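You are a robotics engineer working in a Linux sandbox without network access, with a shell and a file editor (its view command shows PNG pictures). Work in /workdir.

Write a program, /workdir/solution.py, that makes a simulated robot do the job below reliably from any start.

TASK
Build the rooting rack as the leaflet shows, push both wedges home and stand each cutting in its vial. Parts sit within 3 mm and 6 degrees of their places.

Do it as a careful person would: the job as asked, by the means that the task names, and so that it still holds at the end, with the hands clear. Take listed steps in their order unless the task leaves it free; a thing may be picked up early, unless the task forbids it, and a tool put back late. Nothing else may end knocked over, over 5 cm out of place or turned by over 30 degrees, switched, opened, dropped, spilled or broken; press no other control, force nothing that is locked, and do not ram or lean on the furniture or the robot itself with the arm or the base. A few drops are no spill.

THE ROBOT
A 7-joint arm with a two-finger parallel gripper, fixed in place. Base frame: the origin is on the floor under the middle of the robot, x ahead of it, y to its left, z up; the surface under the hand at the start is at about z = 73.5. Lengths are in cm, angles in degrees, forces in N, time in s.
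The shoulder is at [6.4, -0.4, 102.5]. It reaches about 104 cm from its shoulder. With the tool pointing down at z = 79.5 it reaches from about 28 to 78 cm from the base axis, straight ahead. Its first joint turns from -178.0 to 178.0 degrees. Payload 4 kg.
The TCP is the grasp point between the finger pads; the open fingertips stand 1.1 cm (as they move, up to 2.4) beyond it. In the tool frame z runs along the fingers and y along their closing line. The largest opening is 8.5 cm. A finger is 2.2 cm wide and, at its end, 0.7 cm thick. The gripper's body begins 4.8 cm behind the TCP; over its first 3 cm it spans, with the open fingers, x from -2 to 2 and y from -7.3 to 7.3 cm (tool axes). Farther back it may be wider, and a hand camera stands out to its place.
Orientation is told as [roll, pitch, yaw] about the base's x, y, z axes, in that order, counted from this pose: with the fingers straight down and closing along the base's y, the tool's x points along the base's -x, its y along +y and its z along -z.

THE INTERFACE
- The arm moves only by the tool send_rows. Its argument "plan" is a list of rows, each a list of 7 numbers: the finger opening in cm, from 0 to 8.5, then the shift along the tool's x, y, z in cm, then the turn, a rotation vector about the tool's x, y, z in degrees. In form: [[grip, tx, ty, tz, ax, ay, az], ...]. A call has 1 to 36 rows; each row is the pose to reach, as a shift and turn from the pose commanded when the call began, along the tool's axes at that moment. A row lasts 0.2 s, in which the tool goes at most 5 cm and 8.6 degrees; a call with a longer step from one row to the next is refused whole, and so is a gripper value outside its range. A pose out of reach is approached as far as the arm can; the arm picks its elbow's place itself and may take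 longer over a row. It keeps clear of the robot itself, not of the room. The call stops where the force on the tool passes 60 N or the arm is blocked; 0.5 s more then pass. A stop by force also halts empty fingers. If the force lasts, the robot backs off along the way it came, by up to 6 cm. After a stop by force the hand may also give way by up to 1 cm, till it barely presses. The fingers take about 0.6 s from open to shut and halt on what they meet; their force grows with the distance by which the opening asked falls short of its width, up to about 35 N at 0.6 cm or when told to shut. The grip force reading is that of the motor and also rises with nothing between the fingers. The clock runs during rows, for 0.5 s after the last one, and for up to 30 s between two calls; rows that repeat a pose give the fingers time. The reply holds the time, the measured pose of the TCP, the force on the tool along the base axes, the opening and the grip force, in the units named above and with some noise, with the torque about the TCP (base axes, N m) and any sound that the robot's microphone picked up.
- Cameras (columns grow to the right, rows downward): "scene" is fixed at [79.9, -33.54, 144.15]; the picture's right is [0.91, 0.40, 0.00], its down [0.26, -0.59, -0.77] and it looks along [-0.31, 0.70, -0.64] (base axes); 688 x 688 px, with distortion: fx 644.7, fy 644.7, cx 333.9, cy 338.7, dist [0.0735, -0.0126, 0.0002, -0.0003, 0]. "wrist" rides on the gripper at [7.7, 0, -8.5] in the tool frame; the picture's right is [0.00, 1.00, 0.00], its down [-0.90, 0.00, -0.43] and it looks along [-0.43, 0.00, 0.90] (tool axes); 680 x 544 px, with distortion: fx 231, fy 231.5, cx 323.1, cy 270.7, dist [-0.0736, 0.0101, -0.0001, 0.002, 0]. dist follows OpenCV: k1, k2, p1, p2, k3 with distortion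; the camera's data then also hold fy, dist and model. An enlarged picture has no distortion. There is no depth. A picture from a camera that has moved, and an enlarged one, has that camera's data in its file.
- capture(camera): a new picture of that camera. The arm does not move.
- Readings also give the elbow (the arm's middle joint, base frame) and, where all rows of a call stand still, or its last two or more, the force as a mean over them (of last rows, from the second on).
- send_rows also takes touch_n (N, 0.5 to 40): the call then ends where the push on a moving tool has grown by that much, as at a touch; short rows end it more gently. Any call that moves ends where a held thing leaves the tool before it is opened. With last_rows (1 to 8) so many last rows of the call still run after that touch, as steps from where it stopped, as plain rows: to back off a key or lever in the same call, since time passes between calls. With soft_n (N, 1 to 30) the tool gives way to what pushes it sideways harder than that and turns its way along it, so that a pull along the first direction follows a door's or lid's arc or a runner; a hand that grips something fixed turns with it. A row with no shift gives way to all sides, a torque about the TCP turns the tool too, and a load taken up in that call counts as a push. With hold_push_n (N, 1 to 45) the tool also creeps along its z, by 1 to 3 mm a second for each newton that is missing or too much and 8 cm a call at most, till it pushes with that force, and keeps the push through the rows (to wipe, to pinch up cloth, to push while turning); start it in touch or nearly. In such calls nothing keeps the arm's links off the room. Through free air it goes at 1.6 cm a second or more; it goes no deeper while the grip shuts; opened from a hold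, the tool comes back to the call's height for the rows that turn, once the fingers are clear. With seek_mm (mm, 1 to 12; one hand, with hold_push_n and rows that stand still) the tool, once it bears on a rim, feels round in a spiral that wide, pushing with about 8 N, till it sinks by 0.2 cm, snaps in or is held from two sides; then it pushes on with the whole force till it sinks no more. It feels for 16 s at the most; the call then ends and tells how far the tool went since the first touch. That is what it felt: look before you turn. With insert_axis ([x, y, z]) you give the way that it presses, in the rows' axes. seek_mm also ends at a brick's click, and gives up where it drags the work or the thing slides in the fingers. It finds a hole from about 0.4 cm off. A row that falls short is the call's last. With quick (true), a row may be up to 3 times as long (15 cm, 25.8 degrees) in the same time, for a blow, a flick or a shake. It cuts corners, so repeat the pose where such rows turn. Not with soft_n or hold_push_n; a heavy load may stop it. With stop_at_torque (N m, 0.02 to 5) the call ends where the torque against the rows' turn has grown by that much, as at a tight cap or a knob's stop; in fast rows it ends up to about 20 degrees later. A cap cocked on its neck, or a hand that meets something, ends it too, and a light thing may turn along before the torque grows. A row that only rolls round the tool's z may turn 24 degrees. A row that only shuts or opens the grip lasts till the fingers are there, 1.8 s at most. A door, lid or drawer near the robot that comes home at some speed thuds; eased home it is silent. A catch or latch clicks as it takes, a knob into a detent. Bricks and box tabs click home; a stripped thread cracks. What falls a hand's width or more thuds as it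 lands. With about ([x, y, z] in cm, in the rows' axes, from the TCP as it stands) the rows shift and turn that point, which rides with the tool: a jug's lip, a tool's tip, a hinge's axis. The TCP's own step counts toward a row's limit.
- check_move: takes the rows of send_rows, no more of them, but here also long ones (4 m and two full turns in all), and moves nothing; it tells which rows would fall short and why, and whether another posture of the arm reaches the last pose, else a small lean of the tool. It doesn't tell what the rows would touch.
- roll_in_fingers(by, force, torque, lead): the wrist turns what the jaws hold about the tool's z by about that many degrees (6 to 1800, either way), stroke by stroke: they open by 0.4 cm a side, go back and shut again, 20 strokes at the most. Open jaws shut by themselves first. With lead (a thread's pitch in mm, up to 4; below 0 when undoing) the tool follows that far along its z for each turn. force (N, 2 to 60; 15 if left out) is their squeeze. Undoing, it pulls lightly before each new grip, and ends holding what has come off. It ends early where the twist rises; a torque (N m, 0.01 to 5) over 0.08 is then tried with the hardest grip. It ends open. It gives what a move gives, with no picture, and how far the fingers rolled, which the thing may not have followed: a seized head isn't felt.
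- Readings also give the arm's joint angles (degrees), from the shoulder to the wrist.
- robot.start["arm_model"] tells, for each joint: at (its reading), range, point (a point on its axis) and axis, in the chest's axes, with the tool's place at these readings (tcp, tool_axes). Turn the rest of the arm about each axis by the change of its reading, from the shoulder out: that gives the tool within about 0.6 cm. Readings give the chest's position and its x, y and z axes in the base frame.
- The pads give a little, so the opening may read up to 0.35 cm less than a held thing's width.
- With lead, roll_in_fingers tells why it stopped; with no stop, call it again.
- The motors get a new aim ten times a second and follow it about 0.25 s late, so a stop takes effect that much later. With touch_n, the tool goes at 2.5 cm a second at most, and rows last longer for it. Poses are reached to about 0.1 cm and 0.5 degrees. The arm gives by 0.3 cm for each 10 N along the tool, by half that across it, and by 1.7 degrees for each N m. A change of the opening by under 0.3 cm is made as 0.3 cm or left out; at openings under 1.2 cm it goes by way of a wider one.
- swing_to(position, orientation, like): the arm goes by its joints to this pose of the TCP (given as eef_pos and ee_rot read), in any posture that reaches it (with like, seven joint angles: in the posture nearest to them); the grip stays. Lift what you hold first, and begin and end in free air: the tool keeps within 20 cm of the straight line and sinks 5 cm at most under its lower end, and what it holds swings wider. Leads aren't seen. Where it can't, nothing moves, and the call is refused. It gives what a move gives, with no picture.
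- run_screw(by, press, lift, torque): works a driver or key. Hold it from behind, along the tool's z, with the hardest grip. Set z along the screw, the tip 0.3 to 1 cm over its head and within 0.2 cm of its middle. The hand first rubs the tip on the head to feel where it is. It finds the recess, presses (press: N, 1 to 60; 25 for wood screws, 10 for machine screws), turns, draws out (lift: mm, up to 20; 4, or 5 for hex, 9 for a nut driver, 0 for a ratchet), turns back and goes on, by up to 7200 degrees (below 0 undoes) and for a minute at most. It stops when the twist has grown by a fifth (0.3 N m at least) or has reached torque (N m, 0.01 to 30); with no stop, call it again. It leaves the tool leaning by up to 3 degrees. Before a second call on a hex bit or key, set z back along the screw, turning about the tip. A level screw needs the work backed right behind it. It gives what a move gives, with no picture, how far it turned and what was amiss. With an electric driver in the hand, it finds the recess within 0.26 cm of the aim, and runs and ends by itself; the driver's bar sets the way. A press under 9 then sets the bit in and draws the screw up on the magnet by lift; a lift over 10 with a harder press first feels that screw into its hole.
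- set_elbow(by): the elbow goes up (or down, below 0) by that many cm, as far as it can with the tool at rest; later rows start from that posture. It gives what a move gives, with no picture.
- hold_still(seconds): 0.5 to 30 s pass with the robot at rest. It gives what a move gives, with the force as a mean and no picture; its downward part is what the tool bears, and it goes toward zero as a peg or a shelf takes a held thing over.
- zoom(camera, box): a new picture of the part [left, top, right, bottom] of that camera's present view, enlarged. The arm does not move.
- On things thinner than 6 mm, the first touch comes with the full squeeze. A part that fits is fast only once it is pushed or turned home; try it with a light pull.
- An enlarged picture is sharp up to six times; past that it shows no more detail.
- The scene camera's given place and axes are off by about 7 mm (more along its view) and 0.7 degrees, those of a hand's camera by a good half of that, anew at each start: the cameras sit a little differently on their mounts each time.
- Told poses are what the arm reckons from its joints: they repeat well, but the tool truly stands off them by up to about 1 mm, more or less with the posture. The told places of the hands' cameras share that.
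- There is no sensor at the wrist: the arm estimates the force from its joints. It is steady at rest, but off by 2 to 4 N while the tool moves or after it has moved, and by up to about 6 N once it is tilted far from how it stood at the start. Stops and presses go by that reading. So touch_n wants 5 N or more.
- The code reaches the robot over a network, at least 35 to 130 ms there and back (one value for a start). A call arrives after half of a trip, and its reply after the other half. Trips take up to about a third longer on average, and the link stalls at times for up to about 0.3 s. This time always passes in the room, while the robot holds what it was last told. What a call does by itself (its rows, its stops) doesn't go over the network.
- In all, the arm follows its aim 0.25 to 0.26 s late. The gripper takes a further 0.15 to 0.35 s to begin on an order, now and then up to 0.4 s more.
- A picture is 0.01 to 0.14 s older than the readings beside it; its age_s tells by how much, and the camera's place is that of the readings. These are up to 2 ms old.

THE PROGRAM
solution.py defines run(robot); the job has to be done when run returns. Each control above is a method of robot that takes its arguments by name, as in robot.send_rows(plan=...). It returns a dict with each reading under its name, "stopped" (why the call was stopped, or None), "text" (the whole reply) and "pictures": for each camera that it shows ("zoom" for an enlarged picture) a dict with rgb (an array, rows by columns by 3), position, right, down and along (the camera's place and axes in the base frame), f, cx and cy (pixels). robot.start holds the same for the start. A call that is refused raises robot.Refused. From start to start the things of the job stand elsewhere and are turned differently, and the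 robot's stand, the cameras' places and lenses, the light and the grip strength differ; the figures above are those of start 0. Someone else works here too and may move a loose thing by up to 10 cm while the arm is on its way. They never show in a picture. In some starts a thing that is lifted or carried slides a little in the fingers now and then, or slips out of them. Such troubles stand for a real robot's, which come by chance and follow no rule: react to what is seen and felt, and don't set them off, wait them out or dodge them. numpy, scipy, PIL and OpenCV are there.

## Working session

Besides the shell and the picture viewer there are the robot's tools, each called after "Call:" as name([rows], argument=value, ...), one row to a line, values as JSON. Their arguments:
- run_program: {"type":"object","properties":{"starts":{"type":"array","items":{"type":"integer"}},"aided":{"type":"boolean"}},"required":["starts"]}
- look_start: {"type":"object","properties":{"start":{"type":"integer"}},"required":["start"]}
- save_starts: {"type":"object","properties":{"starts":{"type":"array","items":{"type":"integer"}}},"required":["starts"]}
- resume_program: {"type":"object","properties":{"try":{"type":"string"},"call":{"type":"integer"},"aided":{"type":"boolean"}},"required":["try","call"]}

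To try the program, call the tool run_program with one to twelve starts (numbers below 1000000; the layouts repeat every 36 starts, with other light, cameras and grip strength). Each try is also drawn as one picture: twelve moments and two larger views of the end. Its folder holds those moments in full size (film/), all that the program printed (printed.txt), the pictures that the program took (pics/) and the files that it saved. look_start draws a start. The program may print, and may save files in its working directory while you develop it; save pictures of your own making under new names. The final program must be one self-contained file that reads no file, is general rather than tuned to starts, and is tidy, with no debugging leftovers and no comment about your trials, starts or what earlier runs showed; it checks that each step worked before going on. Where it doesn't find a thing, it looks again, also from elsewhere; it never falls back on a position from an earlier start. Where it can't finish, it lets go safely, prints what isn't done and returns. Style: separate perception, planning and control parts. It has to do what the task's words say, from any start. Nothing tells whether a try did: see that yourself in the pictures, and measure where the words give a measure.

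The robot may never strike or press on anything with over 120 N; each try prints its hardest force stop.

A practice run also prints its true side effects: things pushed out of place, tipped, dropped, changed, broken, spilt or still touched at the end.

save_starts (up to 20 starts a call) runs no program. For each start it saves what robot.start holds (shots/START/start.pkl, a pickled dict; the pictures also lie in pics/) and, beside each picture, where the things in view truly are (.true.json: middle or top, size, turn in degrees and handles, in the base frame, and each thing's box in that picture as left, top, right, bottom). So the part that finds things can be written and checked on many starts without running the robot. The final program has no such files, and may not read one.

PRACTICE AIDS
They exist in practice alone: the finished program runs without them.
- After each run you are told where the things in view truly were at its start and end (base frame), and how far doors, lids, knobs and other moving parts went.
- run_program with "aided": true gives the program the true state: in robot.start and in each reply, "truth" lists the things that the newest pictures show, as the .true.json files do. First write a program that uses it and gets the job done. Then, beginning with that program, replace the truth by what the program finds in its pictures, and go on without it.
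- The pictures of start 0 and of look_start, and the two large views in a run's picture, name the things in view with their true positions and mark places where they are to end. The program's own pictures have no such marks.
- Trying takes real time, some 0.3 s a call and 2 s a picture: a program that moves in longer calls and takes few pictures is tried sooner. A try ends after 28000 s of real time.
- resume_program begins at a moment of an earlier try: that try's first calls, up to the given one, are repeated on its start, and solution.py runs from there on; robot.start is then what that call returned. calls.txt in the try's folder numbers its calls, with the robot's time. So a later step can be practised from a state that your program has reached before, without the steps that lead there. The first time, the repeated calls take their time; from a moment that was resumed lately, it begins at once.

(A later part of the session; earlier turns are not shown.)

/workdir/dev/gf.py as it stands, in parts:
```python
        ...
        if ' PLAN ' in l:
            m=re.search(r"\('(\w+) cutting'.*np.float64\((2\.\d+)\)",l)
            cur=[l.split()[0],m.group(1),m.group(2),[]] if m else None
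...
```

```bash
cd /workdir && for r in 031_start5 031_start9; do grep "PRINT vial\|PLAN vial" runs/$r/log.txt | sed 's/np.float64//g; s/array//g; s/  */ /g' | cut -c1-130; done
```

```text
#286 PLAN vial 1 ('vial', ([-16.51, -10.73, 0. ]), '>', ([-9.6, 0. , 0.8]), True, (2.8), 0, 0, (0.2))
#319 PLAN vial 2 ('vial', ([-23.11, -11.76, 0. ]), '>', ([-3.2, 0. , 0.8]), True, (2.8), 0, 0, (0.1))
#406 PRINT vial 2: the vial would not go in
#418 PLAN vial 2 ('vial', ([-20.41, -22.84, 0. ]), '>', ([-3.2, 0. , 0.8]), True, (2.8), 0, 0, (0.2))
#451 PLAN vial 3 ('vial', ([ 38., -20., 0.]), '>', ([3.2, 0. , 0.8]), True, (2.8), 0, 0, (0.2))
#495 PRINT vial 3: the vial does not sit in its place
#496 PLAN vial 3 ('vial', ([ 3.17, -0.06, 1.08]), '>', ([3.2, 0. , 0.8]), True, (2.8), 3, 0, (0.0))
#528 PLAN vial 4 ('vial', ([-42.37, 0.03, 0. ]), '>', ([9.6, 0. , 0.8]), True, (2.8), 20, 20, (1.7))
#318 PLAN vial 1 ('vial', ([-11.79, 8.34, 0. ]), '>', ([-9.6, 0. , 0.8]), True, (2.8), 0, 0, (0.1))
#351 PLAN vial 2 ('vial', ([-25.88, -10.35, 0. ]), '>', ([-3.2, 0. , 0.8]), True, (2.8), 0, 0, (0.1))
#437 PRINT vial 2: the vial would not go in
#444 PRINT vial 2: the vial has slid in the fingers
#455 PLAN vial 2 ('vial', ([-16., -14., 0.]), '>', ([-3.2, 0. , 0.8]), True, (2.8), 0, 0, (0.1))
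#541 PRINT vial 2: the vial would not go in
#553 PLAN vial 2 ('vial', ([-16., -14., 0.]), '>', ([-3.2, 0. , 0.8]), True, (2.8), 0, 0, (0.1))
#586 PLAN vial 3 ('vial', ([-39.41, -15.86, 0. ]), '>', ([3.2, 0. , 0.8]), True, (2.8), 0, 0, (0.3))
#620 PLAN vial 4 ('vial', ([-27.39, 10.8 , 0.5 ]), '>', ([ -9.24, -11.25, 1.4 ]), False, (2.8), 20, 20, (1.6))
#643 PLAN vial 4 ('vial', ([ -9.24, -11.25, 1.4 ]), '>', ([9.6, 0. , 0.8]), True, (2.8), 40, 50, (3.3))
```

```bash
cd /workdir && wc -l src/*.py && cat src/40_control.py
```

```text
   227 src/00_geometry.py
   109 src/10_kit.py
   199 src/12_kinds.py
   170 src/20_fitting.py
    70 src/22_board.py
   184 src/24_finding.py
    44 src/26_leaflet.py
    83 src/30_kinematics.py
    93 src/32_paths.py
   280 src/34_transfers.py
   146 src/40_control.py
   184 src/50_scout.py
   308 src/60_job.py
  2097 total
# ==================================================================================================
# Control
# ==================================================================================================

class Setback(Exception):
    """A step did not work out; the job looks again and retries."""


class Hindered(Setback):
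    """The hand could not get to where it was meant to go."""


class GiveUp(Exception):
    """The job cannot be finished."""


class Arm:
    """Moves the hand and takes pictures, all in the board frame."""

    def __init__(self, robot):
        self.robot, self.reading, self.opening, self.gripping = robot, robot.start, 8.5, False
        self.mount_errors = {"wrist": np.eye(4), "scene": np.eye(4)}
        self.told_aim, self.readings = told_tool(robot.start), 1
        self.set_board(np.eye(4))

    def set_board(self, board):
        start = self.robot.start
        chest = rigid(np.transpose(start["chest axes"]), start["chest position"])
        self.board, self.kinematics = board, Kinematics(start["arm_model"], inv(board) @ chest)

    @property
    def tool(self):
        return inv(self.board) @ told_tool(self.reading)

    @property
    def aim(self):
        """The pose last commanded, from which the next rows count."""
        return inv(self.board) @ self.told_aim

    @property
    def joints(self):
        return np.array(self.reading["joint angles"])

    @property
    def width(self):
        return self.reading["grip_width"]

    @property
    def feels_something(self):
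        return self.width > 0.15 and self.reading["grasp_force"] > 0.35

    def locate(self, view):
        return view.locate(self.board, self.mount_errors[view.name])

    def view(self, picture, camera):
        return self.locate(View(picture, camera, self.reading))

    def look(self, camera="wrist"):
        return self.view(self.robot.capture(camera=camera)["pictures"][camera], camera)

    def zoom(self, view, points):
        """An enlarged picture of the part of the present view in which the points lie."""
        uv = np.clip(view.project(points), 0, view.size)
        low, high = uv.min(0), uv.max(0)
        half = np.clip((0.55 * (high - low) / view.size).max(), 0.085, 0.5) * view.size
        middle = np.clip((low + high) / 2, half, view.size - half)
        bounds = [int(edge) for edge in (*(middle - half), *(middle + half))]
        return self.view(self.robot.zoom(camera=view.name, box=bounds)["pictures"]["zoom"], view.name)

    def note(self, reading, expected, may_touch=False):
        """Takes in a reading; tells whether the move ended at a touch."""
        self.reading, stopped = reading, reading["stopped"]
        lag = untwist(inv(expected) @ told_tool(reading))  # poses scatter, so the aim is averaged
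        self.readings = 1 if norm(lag[:3]) > 0.2 or norm(lag[3:]) > 1 else min(self.readings + 1, 6)
        self.told_aim = expected @ twist(lag / self.readings)
        if self.gripping and (not self.feels_something or "left the tool" in str(stopped)):
            self.gripping = False
            raise Setback("it slipped out of the fingers")
        if stopped and not may_touch:
            raise Hindered(f"the arm was {stopped}")
        return bool(stopped)

    def send(self, steps, **options):
        plan = [[float(self.opening), *map(float, step)] for step in steps]
        return self.note(self.robot.send_rows(plan=plan, **options),
                         self.told_aim @ twist(steps[-1]), "touch_n" in options)

    def trace(self, poses, stride=4.0, **options):
        """Takes the tool through closely spaced poses; tells whether it ended at a touch."""
        poses = list(poses)
        while poses:
            origin, steps = inv(self.aim), [np.zeros(6)]
            while poses and len(steps) < 30 and norm(steps[-1][3:]) < 130:
                step = untwist(origin @ poses.pop(0))
                change = step - steps[-1]
                count = int(max(norm(change[:3]) / stride, norm(change[3:]) / 8.2)) + 1
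                steps += list(np.linspace(steps[-1], step, count + 1)[1:])
            if self.send(steps[1:], **options):
                return True
        return False

    def glide(self, goal, stride=2.0, **options):
        """Moves in a straight line."""
        start = self.aim
        step = untwist(inv(start) @ goal)
        count = int(max(norm(step[:3]) / stride, norm(step[3:]) / 5)) + 1
        return self.trace([start @ twist(step * (k + 1) / count) for k in range(count)], **options)

    def grip(self, opening):
        self.opening, self.gripping = opening, False
        self.send([np.zeros(6)] * 2)

    def grip_gently(self, width):
        """Shuts on a soft thing in least steps; jaws that are held short of their aim bite hard."""
        self.grip(width - 0.1)
        for _ in range(3):
            if self.reading["grasp_force"] < 1.4:
                self.grip(self.width - 0.19)

    def swing(self, posture, splits=3):
        """Goes by the joints, in halves where the whole way is refused."""
        told = self.board @ self.kinematics.forward(posture[None])[0][0]
        angles = Rotation.from_matrix(told[:3, :3] @ FINGERS_DOWN).as_euler("xyz", degrees=True)
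        try:
            self.note(self.robot.swing_to(position=told[:3, 3].tolist(), like=posture.tolist(),
                                          orientation=angles.tolist()), told)
        except self.robot.Refused:
            if np.abs(posture - self.joints).max() < 30 or not splits:
                self.trace(self.kinematics.forward(between(self.joints, posture))[0])
            else:
                self.swing((self.joints + posture) / 2, splits - 1)
                self.swing(posture, splits - 1)

    def travel(self, posture, points, solids):
        """Takes the arm to a posture, keeping the points (tool frame) clear of the solids."""
        route = plan_route(self.kinematics, self.joints, posture, points, solids)
        if route is None:
            raise Hindered("no free way for the arm")
        for stage in route:
            change = np.abs(stage - self.joints)
            if change[[0, 2, 4, 6]].max() > 20:
                self.swing(stage)
            elif change.max() > 0.5:
                self.trace(self.kinematics.forward(between(self.joints, stage))[0])
```

```bash
cd /workdir && cat src/60_job.py
```

```text
# ==================================================================================================
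# Control: picking, placing and fitting
# ==================================================================================================

TOUCH = 8.0     # N; a push that counts as a touch
SQUEEZE = 1.0   # by so much the opening asked falls short of the width of a hard part

# Where to aim after each miss: along the hand camera's line of sight, which it judges worst,
# and across it.
FEELERS = 0.12 * np.array([(0, 0), (0, 0), (1, 0), (-1, 0), (0, 1), (0, -1)])


def rocked(stroke):
    """Shifts along a stroke that go up and down through the play of a wedge in its slot.

    A wedge that rubs all the way drags the loose rack along.
    """
    rows = np.arange(29)
    heights = 0.1 * np.cos(np.pi * rows / 3) * np.minimum(1, (28 - rows) / 5)
    return np.outer(np.minimum(1, rows / 21), stroke) + np.outer(heights, Z)


def feed_path(entry):
    """The offsets from its goal that a part passes on its way into a seat."""
    length, out = norm(entry), unit(entry)
    to_go = [length + 0.3]
    if not out[2]:
        return to_go[0] * out + 0.05 * Z + rocked(-to_go[0] * out)
    while to_go[-1] > -0.08:
        is_free = 1.6 < to_go[-1] < length - 0.5
        to_go.append(max(-0.08, to_go[-1] - (0.4 if is_free else 0.12)))
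    return np.outer(to_go, out)


class Hand:
    """Carries out transfers, checking each step by sight and touch."""

    def __init__(self, arm, bench, scout, planner):
        self.arm, self.bench, self.scout, self.planner = arm, bench, scout, planner
        self.move = None            # the transfer whose part is in the fingers
        self.target = np.eye(4)     # the tool pose that the hand is making for

    @property
    def load(self):
        return [self.move.part] if self.move else []

    def points(self):
        """The hand and what it holds, in the tool frame."""
        held = [apply(inv(self.move.grasp), part.kind.shape.skin) for part in self.load]
        return np.vstack([hand_skin(round(self.arm.width, 1)), *held])

    def over(self, tool, posture):
        """The same pose, raised till hand and load are clear of everything loose, and its posture."""
        tool = shift(max(0, ABOVE_VIALS - apply(tool, self.points())[:, 2].min()) * Z) @ tool
        postures, reached = self.arm.kinematics.follow(tool[None], posture[None])
        return tool if reached[0] else self.arm.kinematics.forward(postures)[0][0], postures[0]

    def rise(self):
        self.arm.glide(self.over(self.arm.aim, self.arm.joints)[0], 3.0)

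    def go_over(self, tool, posture, offset=0 * Z):
        self.target = tool
        posture = self.over(shift(offset) @ tool, posture)[1]
        self.arm.travel(posture, self.points(), self.bench.obstacles(*self.load))

    def lower(self, tool):
        """Goes straight to a pose near things; nothing should be met on the way."""
        if self.arm.glide(tool, touch_n=TOUCH) or gap(self.arm.tool, tool)[0] > 0.5:
            raise Hindered("the hand was held up")

    def reach(self, part, grasp, width, posture):
        """Brings the hand to a pose given in a part's frame, looking at the part on the way."""
        def tool():
            if self.planner.room((part.pose @ grasp)[None], hand_sweep(width), [part])[0] < 0.06:
                raise Setback(f"no room for the fingers at the {part.kind.name}")
            return part.pose @ grasp

        self.arm.grip(width and width + PLAY)
        self.go_over(part.pose @ grasp, posture, 3.5 * Z)
        self.scout.check_around(self.scout.confirm(part), part)
        if self.arm.tool[2, 3] > tool()[2, 3] + 5:
            self.lower(shift(2.5 * Z) @ tool())
            self.scout.confirm(part)
        self.lower(tool())

    def nudge(self, push):
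        arm, part = self.arm, push.part
        self.reach(part, push.tool, 0, push.posture)
        arm.glide(shift(push.stroke) @ arm.aim, 0.3, touch_n=6)
        arm.glide(shift(-0.3 * unit(push.stroke)) @ arm.aim)
        part.pose = push.goal
        part.lose()
        self.rise()

    def pick(self, move):
        arm, part = self.arm, move.part
        self.reach(part, move.grasp, move.width, move.pick)
        if part.kind.is_soft:
            arm.grip_gently(move.width)
        else:
            arm.grip(max(0, move.width - SQUEEZE))
        if not (arm.feels_something and -0.3 < move.width - arm.width < 0.5 + 0.4 * part.kind.is_soft):
            arm.grip(move.width + PLAY)
            part.lose()
            raise Hindered(f"the {part.kind.name} was not gripped")
        self.move, arm.gripping = move, True
        part.lose()
        arm.glide(shift(1.5 * Z) @ arm.aim, 0.5)
        self.rise()

    def let_go(self):
        arm, move, self.move = self.arm, self.move, None
        arm.grip(move.width + PLAY)
        arm.glide(arm.aim @ shift(0, 0, -3), 1.0)

    def replan(self):
        """Finds a way on with the grasp that the hand has, or else a way of putting the load down."""
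        self.move = self.planner.onward(self.move) or self.planner.retreat(self.move) or self.move

    def give_back(self, reason):
        self.move = self.planner.retreat(self.move) or self.move
        raise Setback(f"the {self.move.part.kind.name} {reason}")

    def adopt(self, grasp):
        """Takes over the grasp as it was measured, and plans anew if the load has slid."""
        move = self.move
        if grasp is None:
            self.scout.elusive.add(move.part)
            if move.seat:
                self.give_back("cannot be made out in the fingers")
            return
        (distance, angle), move.grasp = gap(move.grasp, grasp), grasp
        if distance > 0.5 or angle > 4:
            self.replan()
            raise Setback(f"the {move.part.kind.name} has slid in the fingers")

    def inspect(self):
        region = [apply(self.arm.tool @ inv(self.move.grasp), self.move.part.kind.shape.skin)]
        views = self.scout.sight(region) + self.scout.sight(region, "scene")[1:]
        self.adopt(self.scout.in_hand(views, self.move))

    def set_down(self):
        arm, move = self.arm, self.move
        self.go_over(move.goal @ move.grasp, move.place)
        self.inspect()
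        self.lower(shift(2.0 * Z) @ move.goal @ move.grasp)
        arm.glide(move.goal @ move.grasp, 0.2, touch_n=6)
        self.let_go()
        move.part.pose = move.goal
        self.rise()

    def gauge(self, place):
        """Looks at the load at its seat; gives the grasp, the way to go and the line of sight."""
        arm, move = self.arm, self.move
        views = self.scout.at_rack(move.seat, move.part, arm.tool @ inv(move.grasp))
        grasp = self.scout.in_hand(views, move)
        pose = inv(self.bench.base) @ arm.tool @ inv(move.grasp if grasp is None else grasp)
        return grasp, (pose - place)[:3, 3] @ unit(move.seat.entry), views[0].eye - arm.tool[:3, 3]

    def slide_in(self, place):
        """Feeds the load into its seat, by sight and till a touch."""
        arm, move, entry = self.arm, self.move, self.move.seat.entry
        length, out = norm(entry), unit(entry)

        def tool_at(offset):
            return self.bench.base @ shift(offset) @ place @ move.grasp

        self.lower(tool_at(entry + 0.8 * out + 0.25 * Z))
        grasp, _, sight = self.gauge(place)
        across = unit(np.cross(out, sight))
        for feeler in FEELERS:
            self.adopt(grasp)
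            path = feed_path(entry) + feeler @ [np.cross(out, across), across]
            arm.glide(tool_at(path[0]), 0.5)
            arm.trace(map(tool_at, path[1:]), touch_n=6)
            _, to_go, _ = self.gauge(place)
            if to_go < 0.6:
                return
            back = self.bench.base[:3, :3] @ out * max(1.5, length + 0.8 - to_go)
            arm.trace([shift(offset) @ arm.aim for offset in rocked(back)])
            grasp, to_go, _ = self.gauge(place)
            if not out[2] and to_go < length + 0.3:  # lifting a wedge that sticks would lift the rack
                return
        self.give_back("would not go in")

    def fit(self):
        """Takes the load to its seat and lets go of it there."""
        move, seat, part = self.move, self.move.seat, self.move.part
        place = inv(self.bench.base) @ move.goal
        part.hints = part.hints[0], move.goal
        self.go_over(move.goal @ move.grasp, move.place, seat.entry + Z)
        self.inspect()
        self.slide_in(place)
        self.let_go()
        self.scout.check_seated(seat, part, place)
        self.rise()

    def press_home(self, seat, part):
        """Squeezes a started wedge and its cheek together, which leaves the rack where it is."""
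        arm, bench, plan = self.arm, self.bench, self.planner.pressing(seat, part)
        if plan is None:
            raise Setback("no room for the fingers at the wedge")
        way = (part.pose - bench.base @ seat.pose)[:3, 3] * (1, 1, 0)
        arm.grip(LOCKED + norm(way) + PLAY)
        self.go_over(*plan)
        self.lower(shift(way / 2) @ plan[0])
        arm.glide(plan[0], 0.2)
        arm.grip(LOCKED - SQUEEZE)
        is_home = -0.4 < arm.width - LOCKED < 0.1
        arm.grip(LOCKED + PLAY)
        self.rise()
        self.scout.check_seated(seat, part, seat.pose)
        if not is_home:
            raise Setback("the wedge did not go home")

    def recover(self, setback=None):
        """Gets the hand back into free air after a setback, and steers clear of the same again."""
        with suppress(Setback):
            if self.move and not self.arm.gripping:
                self.let_go()
            self.rise()
        if isinstance(setback, Hindered):
            self.planner.shunned.append(self.target)
            if self.move:
                self.replan()

    def withdraw(self):
        """Puts down whatever is in the fingers, and takes the hand well up."""
        for _ in range(4):
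            with suppress(Setback):
                self.recover()
                if self.move:
                    back = replace(self.move, goal=self.move.part.hints[0], place=self.move.pick)
                    self.move = self.planner.retreat(self.move) or back
                    self.set_down()
                self.go_over(self.arm.aim, self.arm.joints, 8 * Z)
                return


# ==================================================================================================
# The job
# ==================================================================================================

ATTEMPTS = 16   # transfers and setbacks that one seat may take


class Job:
    def __init__(self, robot):
        self.arm, self.bench, self.seats = Arm(robot), Bench(), []
        self.scout = Scout(self.arm, self.bench)
        self.planner = Planner(self.arm, self.bench)
        self.hand = Hand(self.arm, self.bench, self.scout, self.planner)
        self.unfound = []   # what the last search did not turn up

    def begin(self, seat):
        """Takes up the part that has to move next, or pushes it free."""
        bench = self.bench
        if bench.lost() != self.unfound or not bench.known(seat.kind):
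            self.scout.search()
            self.unfound = bench.lost()
        for part in bench.known(seat.kind):
            if seat.takes(bench.base, part.pose):
                if seat.kind is WEDGES:
                    self.hand.press_home(seat, part)
                return bench.accept(seat, part)
        move = self.planner.next_move(seat)
        if move is None:
            for part in bench.known(seat.kind):
                part.lose()
            raise Setback(f"no {seat.kind.name} is to be had")
        return self.hand.nudge(move) if isinstance(move, Nudge) else self.hand.pick(move)

    def step(self, seat):
        if not self.hand.move:
            self.begin(seat)
        if self.hand.move:
            self.hand.fit() if self.hand.move.seat else self.hand.set_down()

    def fill(self, seat):
        for _ in range(ATTEMPTS):
            try:
                self.step(seat)
            except Setback as setback:
                print(f"{seat.name}: {setback}")
                self.hand.recover(setback)
            if seat.part:
                return
        raise GiveUp(f"the {seat.name} could not be fitted")

    def run(self):
        try:
            self.seats = rack_seats(self.scout.survey())
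            self.unfound = self.bench.lost()
            for seat in self.seats:
                self.fill(seat)
        except (GiveUp, Setback, self.arm.robot.Refused) as reason:
            print(f"Giving up: {reason}.")
        finally:
            if self.seats:
                self.hand.withdraw()
        undone = [seat.name for seat in self.seats if not seat.part] if self.seats else ["everything"]
        print("Not done:", ", ".join(undone) or "nothing")


def run(robot):
    Job(robot).run()
```

```bash
cd /workdir && cat src/50_scout.py src/24_finding.py
```

```text
# ==================================================================================================
# Perception with the arm's help: keeping track of the bench
# ==================================================================================================

# Where the hand stands, to which side of it the camera is, and how far the fingers lean.
SURVEY = [((20, -11, 22), 180, 12), ((-8, -11, 23), 180, 20), ((-39, -9, 22), 180, 5),
          ((-30, -8, 22), 90, -10), ((0, -5, 22), 90, -62), ((0, -8, 22), 90, -10),
          ((31, -8, 20), 90, -10), ((38, -9, 20), 0, 5), ((8, -11, 23), 0, 20), ((-22, -9, 22), 0, 12)]
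UNSEEN_LEAFLET = box(span(50), (0, 40), (-1, 0)).moved(shift(0, 10, 0) @ LEAFLET_LEAN)


class Scout:
    """Takes pictures and brings the bench up to date with them."""

    def __init__(self, arm, bench):
        self.arm, self.bench, self.searches = arm, bench, 0
        self.elusive = set()    # parts that seemed gone, and turned out not to be

    def tour(self, stops, solids):
        """Wrist views from those of the stops that the arm can get to."""
        arm, views = self.arm, []
        arm.grip(8.5)
        skin = hand_skin(arm.opening)
        for stop in stops if arm.joints[6] > 0 else stops[::-1]:
            with suppress(Hindered):
                arm.travel(lookout(arm.kinematics, leaning(*stop), skin, solids), skin, solids)
                views.append(arm.look())
        return views

    def get_bearings(self):
        """Locates the board and calibrates both cameras; gives the wrist views that did it."""
        arm = self.arm
        views = [arm.view(picture, camera) for camera, picture in arm.robot.start["pictures"].items()]
        for _ in range(3):
            arm.set_board(np.eye(4))
            arm.set_board(guess_board([arm.locate(view) for view in views]))
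            afar = self.sight([shift(x, -7, 0)[:3, 3] + span(np.array([13, 12, 0]))
                               for x in (-24, 0, 24)], "scene")
            tour = self.tour(SURVEY, [BLANKET.swollen(2.0), UNSEEN_LEAFLET])
            board, _ = fit_pose(tour, LANDMARKS, np.eye(4), (1.2, 1.2, 0.4, 0, 0, 1.2))
            arm.set_board(arm.board @ board)
            board, mount, support = calibrate([arm.locate(view) for view in tour])
            if support > 0.6:
                arm.set_board(arm.board @ board)
                arm.mount_errors.update(wrist=mount, scene=scene_mount([*map(arm.locate, afar)]))
                return [*map(arm.locate, tour)]
            views += [*tour, afar[0]]
        raise GiveUp("the work board was not found")

    def survey(self):
        """Finds board, leaflet and parts; gives the order of the cuttings on the leaflet."""
        bench, views = self.bench, self.get_bearings()
        bench.reference = board_colour(views)
        bench.leaflet, _ = find_leaflet(views, bench.reference)
        self.find_lost(views)
        for distance in (0, 4, -4):
            order = read_leaflet(views, bench.leaflet)
            if order:
                return order
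            x, y, _ = bench.leaflet[:3, 3]
            views += self.tour([((x + distance, y - 12, 17), 90, -55)], bench.obstacles())
        raise GiveUp("the leaflet could not be read")

    def find_lost(self, views):
        """Looks in the views for every part whose whereabouts are unknown."""
        bench = self.bench
        finder = Finder(views, bench.reference, bench.hiders())
        finder.discount("glass", moved(LEAFLET.solids, bench.leaflet))
        for part in bench.parts:
            finder.discount(part.kind.colours[0][0], part.solids)
        behind_leaflet = box(span(22), (-1, 40), (-2, 30)).moved(
            frame(bench.leaflet[:3, 3], Z, bench.leaflet[:3, 0]))
        for part in bench.lost():
            hiders = bench.hiders()
            solids = [behind_leaflet, *OFF_TABLE, *hiders,
                      *(solid for other in bench.parts for solid in other.solids)]
            pose, sure = best_fit([finder.find(part.kind, solids, hiders),
                                   *(finder.near(part.kind, hint, hiders) for hint in part.hints)])
            if sure > 0.25:
                part.pose, part.evidence = pose, 0.02
                finder.discount(part.kind.colours[0][0], part.solids)
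                if part.hints and gap(pose, part.hints[0])[0] < 0.6:
                    self.elusive.add(part)

    def review(self, views, parts):
        """Checks that loose parts still show where they were; tells whether all do."""
        for part in parts:
            if colour_share(views, part, self.bench.reference, self.bench.hiders(part)) < 0.1:
                part.lose()
        return all(part.pose is not None for part in parts)

    def search(self):
        """Looks over the whole table again, each time from other places."""
        self.searches += 1
        aside = 3 * heading(137 * self.searches) + self.searches % 3 * Z
        views = self.tour([(place + aside, side, lean) for place, side, lean in SURVEY if lean > -45],
                          self.bench.obstacles())
        self.review(views, self.bench.known())
        self.find_lost(views)

    def sight(self, regions, camera="wrist"):
        """A wide view, and an enlarged one of each set of points."""
        wide = self.arm.look(camera)
        return [wide, *(self.arm.zoom(wide, points) for points in regions)]

    def check_around(self, view, part):
        """Makes sure that nothing near the hand has been moved, maybe into its way."""
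        near = [other for other in self.bench.known() if other not in {part, *self.elusive}
                and norm((other.points.mean(0) - self.arm.tool[:3, 3])[:2]) < 20]
        if not self.review([view], near):
            raise Setback("something close by is not where it was")

    def bears_out(self, views, part, pose, support):
        """Whether edges and colour agree, as far as they are in view, that the part is there."""
        if part in self.elusive:
            return not support < 0.22
        share = colour_share(views, Part(part.kind, pose), self.bench.reference, self.bench.hiders(part))
        return not (support < 0.33 or share < 0.1)

    def confirm(self, part):
        """Takes a close look at a loose part and corrects its pose; gives the wide view."""
        views, hiders = self.sight([part.points]), self.bench.hiders(part)
        pose, support = best_fit(settle_pose(views, part.kind, part.pose, reach, yaw, hiders)
                                 for reach, yaw in ((0.3, 4), (1.0, 12)))
        if part.kind is VIALS and abs(pose[2, 2]) < 0.5:
            part.evidence += right_way_round(views[-1], pose, hiders)
            if part.evidence < 0:
                pose, part.evidence = pose @ END_FOR_END, -part.evidence
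        distance, angle = gap(pose, part.pose)
        if not self.bears_out(views, part, pose, support):
            part.lose()
            raise Setback(f"the {part.kind.name} is not where it was")
        part.pose = pose
        if distance > 1.0 or angle > 15:
            raise Setback(f"the {part.kind.name} lies otherwise than it seemed")
        return views[0]

    def in_hand(self, views, move):
        """How the tool stands to the part between its fingers; None if that cannot be made out."""
        tool, part = self.arm.tool, move.part
        flattened = tool @ np.diag([1, self.arm.width / move.width if part.kind.is_soft else 1, 1, 1])
        pose, support = held_pose(views, part.kind.shape, flattened @ inv(move.grasp),
                                  tool @ shift(1.3 * Z), self.bench.hiders(part))
        if support < (0.15 if part in self.elusive else 0.26):
            return None
        return twist(untwist(inv(pose) @ flattened))

    def follow_rack(self, views, about, load):
        """Corrects the pose of the rack, which stands loose, if it has clearly shifted."""
        bench = self.bench
        by, support = best_fit(
            fit_pose(views, bench.rack_top(), np.eye(4), (reach, reach, 0, 0, 0, yaw),
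                     bench.hiders() + load, about) for reach, yaw in ((0.15, 0.4), (0.8, 3)))
        distance, angle = gap(about, by @ about)
        if support > 0.35 and (distance > 0.2 or angle > 0.5):
            bench.move_rack(by)

    def at_rack(self, seat, part, pose):
        """Views of a part at a seat from both cameras, each trued to the rack as it shows there."""
        bench, middle = self.bench, self.bench.base @ seat.pose
        load = [solid.swollen(0.1) for solid in moved(part.kind.shape.opaque, pose)]
        regions = [apply(middle, mouth + span(np.full(3, 3.5))) for mouth in seat.mouths]
        views = self.sight(regions) + self.sight(regions, "scene")[1:]
        self.follow_rack(views, middle, load)
        for view in views:
            across = frame(middle[:3, 3], np.mean(regions, (0, 1)) - view.eye, view.camera[:3, 0])
            seen, support = fit_pose([view], bench.rack_top(), np.eye(4), (0.1, 0.1, 0, 0, 0, 0),
                                     bench.hiders() + load, across)
            if support > 0.35:
                view.camera = inv(seen) @ view.camera
        return views

    def check_seated(self, seat, part, place):
        """Measures a part that should be at a place on the base."""
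        bench = self.bench
        views = self.at_rack(seat, part, bench.base @ place)
        spread = np.array([0.08, 0.08, 0.08, 0.6, 0.6, 0.6 if part.kind.turns else 0])
        part.pose, support = best_fit(fit_pose(views, part.kind.shape, bench.base @ place,
                                               scale * spread, bench.hiders(part), trust=100)
                                      for scale in (1, 7))
        if not self.bears_out(views, part, part.pose, support):
            part.lose()
        if part.pose is None or not seat.takes(bench.base, part.pose):
            raise Setback(f"the {part.kind.name} does not sit in its place")
# ==================================================================================================
# Perception: finding loose parts
# ==================================================================================================

# Ranges of log(green / red), log(blue / green) and log(brightness), all relative to the board.
PALETTE = {"purple": ((-0.8, -0.08), (0.24, 2), (-2, 1)),
           "green": ((0.22, 2), (-2, -0.12), (-2, 1)),
           "red": ((-3, -0.52), (-0.2, 1), (-2, 1)),
           "yellow": ((-0.16, 0.12), (-3, -0.42), (-1, 1)),
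           "wood": ((-0.42, -0.14), (-0.6, -0.13), (-0.8, 1)),
           "walnut": ((-0.45, -0.12), (-0.17, 0.18), (-2, -0.12)),
           "slate": ((-0.14, 0.04), (0.06, 0.26), (-2, -0.2))}
BOARD_TILES = [box((x - 0.2, x + 11.2), (y - 0.2, y + 11), (-0.1, 0))
               for x in range(*BOARD_X, 11) for y in np.linspace(*BOARD_Y, 3, endpoint=False)]
LEVELS, CELL = (0.4, 1.0, 1.6, 4.0, 7.0, 10.0), 0.4


def board_colour(views):
    ground = ground_grid(BOARD_X, BOARD_Y, 0, 1.5).reshape(-1, 3)
    return np.median(np.vstack([sample(view.rgb, view.project(ground))[
        view.shows(ground, LANDMARKS.solids)] for view in views]), 0)


def colour_map(view, colour, reference):
    """How much each pixel is of the colour, from 0 to 1."""
    light = np.log((cv2.GaussianBlur(view.rgb, (0, 0), 0.7) + 4) / (reference + 4), dtype=np.float32)
    hues = light[..., 1] - light[..., 0], light[..., 2] - light[..., 1], light.max(2)
    if colour == "glass":  # a streak that is greener than what lies behind it
        behind = cv2.morphologyEx(hues[0], cv2.MORPH_OPEN, np.ones((51, 51)))
        board = view.silhouette(BOARD_TILES) > view.silhouette([BASE.solids[0].swollen(-0.1)])
        behind[board] = np.maximum(behind[board], 0)
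        return np.clip((hues[0] - behind - 0.03) / 0.05, 0, 1) * (hues[0] < 0.3) * (hues[1] > -0.2)
    inside = [np.minimum(hue - low, high - hue) for hue, (low, high) in zip(hues, PALETTE[colour])]
    share = np.clip(0.5 + np.min(inside, 0) / 0.06, 0, 1)
    return np.maximum(share, hues[2] < -1.1) if colour == "walnut" else share  # black in the shade


def ground_height(points):
    return np.where(box(BOARD_X, BOARD_Y, span(99)).distance(points) < 0, 0.0, TABLE_Z)


class Finder:
    """Finds parts in several views: their colours vote for places, their edges settle the pose."""

    def __init__(self, views, reference, hiders):
        self.views, self.reference = views, reference
        self.tall = [solid for solid in hiders if solid.pose[2, 3] > 2]
        self.ground = ground_grid((-56, 56), (-28, 28), 0, CELL)
        self.ground[..., 2] = ground_height(self.ground)
        self.maps, self.sights, self.layers = {}, {}, {}

    def colour_maps(self, colour):
        if colour not in self.maps:
            self.maps[colour] = [colour_map(view, colour, self.reference) for view in self.views]
        return self.maps[colour]

    def layer(self, colour, level):
        """For each place at a height over the ground, the share of views that show the colour."""
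        points = self.ground + level * Z
        if level not in self.sights:
            self.sights[level] = [
                (view.project(points),
                 view.shows(points, self.tall) * np.maximum(0, unit(view.eye - points)[..., 2]))
                for view in self.views]
        if (colour, level) not in self.layers:
            pixels, weights = zip(*self.sights[level])
            votes = sum(weight * sample(image, uv)
                        for image, uv, weight in zip(self.colour_maps(colour), pixels, weights))
            self.layers[colour, level] = np.float32(votes / (sum(weights) + 0.2))
        return self.layers[colour, level]

    def votes(self, kind, rest, taken):
        """How well the colours agree with the kind resting like this, at each place."""
        reach = CELL * np.ceil((np.abs(apply(rest, kind.shape.skin)[:, :2]).max() + 1.5) / CELL)
        patch, shares = ground_grid(span(reach), span(reach), 0, CELL), []
        for colour, solids in kind.colours:
            depth = np.stack([distance_from(moved(solids, rest), patch + z * Z) for z in LEVELS])
            inside = depth < 0
            around = (depth > 0.4) & (depth < 1.2) & inside.any((1, 2), keepdims=True)
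            kernels = np.float32(inside / inside.sum() - 0.7 * around / around.sum())
            shares.append(sum(cv2.filter2D(self.layer(colour, z) * ~taken(z), -1, kernel)
                              for z, kernel in zip(LEVELS, kernels) if kernel.any()))
        return np.prod(np.maximum(shares, 0), 0) ** (1 / len(shares))

    def guesses(self, kind, solids):
        """The poses with most votes, in room that the solids leave free."""
        @lru_cache
        def taken(level):
            points = (self.ground + level * Z).reshape(-1, 1, 3)
            return clearance(points, solids, 0.3).reshape(self.ground.shape[:2]) < 0.2

        best = []
        for rest in kind.rests:
            found, alike = [], kind.turns == 0 and rest[2, 2] > 0.9
            for yaw in [0] if alike else range(0, 360, 12):
                votes = self.votes(kind, turn(Z, yaw) @ rest, taken)
                for _ in range(5 if alike else 1):
                    at = np.unravel_index(np.argmax(votes), votes.shape)
                    found.append((votes[at], shift(self.ground[at]) @ turn(Z, yaw) @ rest))
                    votes[norm(self.ground - self.ground[at], axis=2) < 1.2] = 0
            best += sorted(found, key=lambda guess: -guess[0])[:12 // len(kind.rests)]
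        return [guess for guess in best if guess[0] > 0.06]

    def find(self, kind, solids, hiders):
        """The likeliest pose of one more part of the kind, and how sure that is."""
        best = None, 0.0
        for votes, pose in self.guesses(kind, solids):
            pose, support = settle_pose(self.views, kind, pose, 0.35, 6, hiders)
            if support * votes ** 0.25 > best[1]:
                best = pose, support * votes ** 0.25
        return best

    def near(self, kind, pose, hiders):
        """The same for a part that may be close to a given pose, resting or not."""
        spread = 0.3, 0.3, 0.3, 4, 4, 4 if kind.turns else 0
        pose, support = fit_pose(self.views, kind.shape, pose, spread, hiders)
        share = colour_share(self.views, Part(kind, pose), self.reference, hiders)
        return pose, support * (0.6 if share < 0.1 else 1)

    def discount(self, colour, solids):
        """Keeps what is known to be there from voting for something else."""
        for view, image in zip(self.views, self.colour_maps(colour)):
            image[view.silhouette([solid.swollen(0.2) for solid in solids]) > 0] *= 0.3
        self.layers = {key: layer for key, layer in self.layers.items() if key[0] != colour}


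def settle_pose(views, kind, pose, reach, yaw, hiders):
    """Fits a resting part that is expected within a reach and a yaw of the given pose."""
    (height, tilt), axis = kind.slack, pose[:3, 2]
    upright = abs(axis[2]) > 0.9
    axes = frame((pose @ kind.shape.solids[0].pose)[:3, 3], Z, pose[:3, 0] if upright else axis)
    spread = np.array([reach, reach, height, tilt, tilt, yaw], float)
    if kind.turns == 0:
        spread[5 if upright else 3] = 0
    pose, support = fit_pose(views, kind.shape, pose, spread, hiders, axes, guesses=40)
    body = apply(pose, kind.shape.solids[0].skin(0.3))
    sunk = ground_height(body.mean(0)) - body[:, 2].min()
    if height and sunk > 0.05:  # a single camera judges distance poorly
        spread[2] = 0
        return fit_pose(views, kind.shape, shift(sunk * Z) @ pose, spread, hiders, axes, guesses=40)
    return pose, support


def right_way_round(view, pose, hiders):
    """How much better the ends of a lying vial fit than they would the other way round."""
    as_is, reversed_ = (settle_pose([view], replace(VIALS, shape=VIAL_ENDS), way, 0.15, 0.5, hiders)[1]
                        for way in (pose, pose @ END_FOR_END))
    return np.nan_to_num(as_is - reversed_)


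def held_pose(views, shape, expected, pads, hiders):
    """Fits a gripped part, which may have slid along the pads and swung about their closing line."""
    def fit(pose, reach, swing, guesses):
        return fit_pose(views, shape, pose, (reach, 0.1, reach, 0.3, swing, 0.3), hiders, pads,
                        trust=100, guesses=guesses)

    def refined(pose):
        pose, support = fit(pose, 0.12, 1, 120)
        count = sum(len(visible_pieces(view, shape, pose, hiders)) for view in views)
        return np.nan_to_num(support - 0.28) * count, support, pose

    best = refined(expected)
    needed = 3 + 1.25 * max(best[0], 0)   # the less plausible a pose, the more it has to show
    for swing, slide in itertools.product((0, -15, 15, -30, 30, -48, 48), (0, 0.8, 1.6)):
        if swing and best[1] > 0.62:
            break
        start = pads @ shift(slide * Z) @ turn(Y, swing) @ inv(pads) @ expected
        other = refined(fit(start, 0.5, 8, 300)[0])
        away = norm(apply(other[2], shape.skin) - apply(expected, shape.skin), axis=1).max()
        merit = other[0] - gap(other[2], expected)[1] / 8
        if merit > needed and away > 0.3:
            best, needed = other, merit
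    return best[2], best[1]


def colour_share(views, part, reference, hiders):
    """How much of the place where a part should be shows its colour; NaN if that is out of view."""
    colour, solids = part.kind.colours[0]
    points = apply(part.pose, np.vstack([solid.swollen(-0.3 * solid.half).skin(0.4) for solid in solids]))
    shares = np.concatenate([sample(colour_map(view, colour, reference), view.project(points))[
        view.shows(points, hiders)] for view in views])
    return shares.mean() if len(shares) > 0.6 * len(points) else np.nan
```

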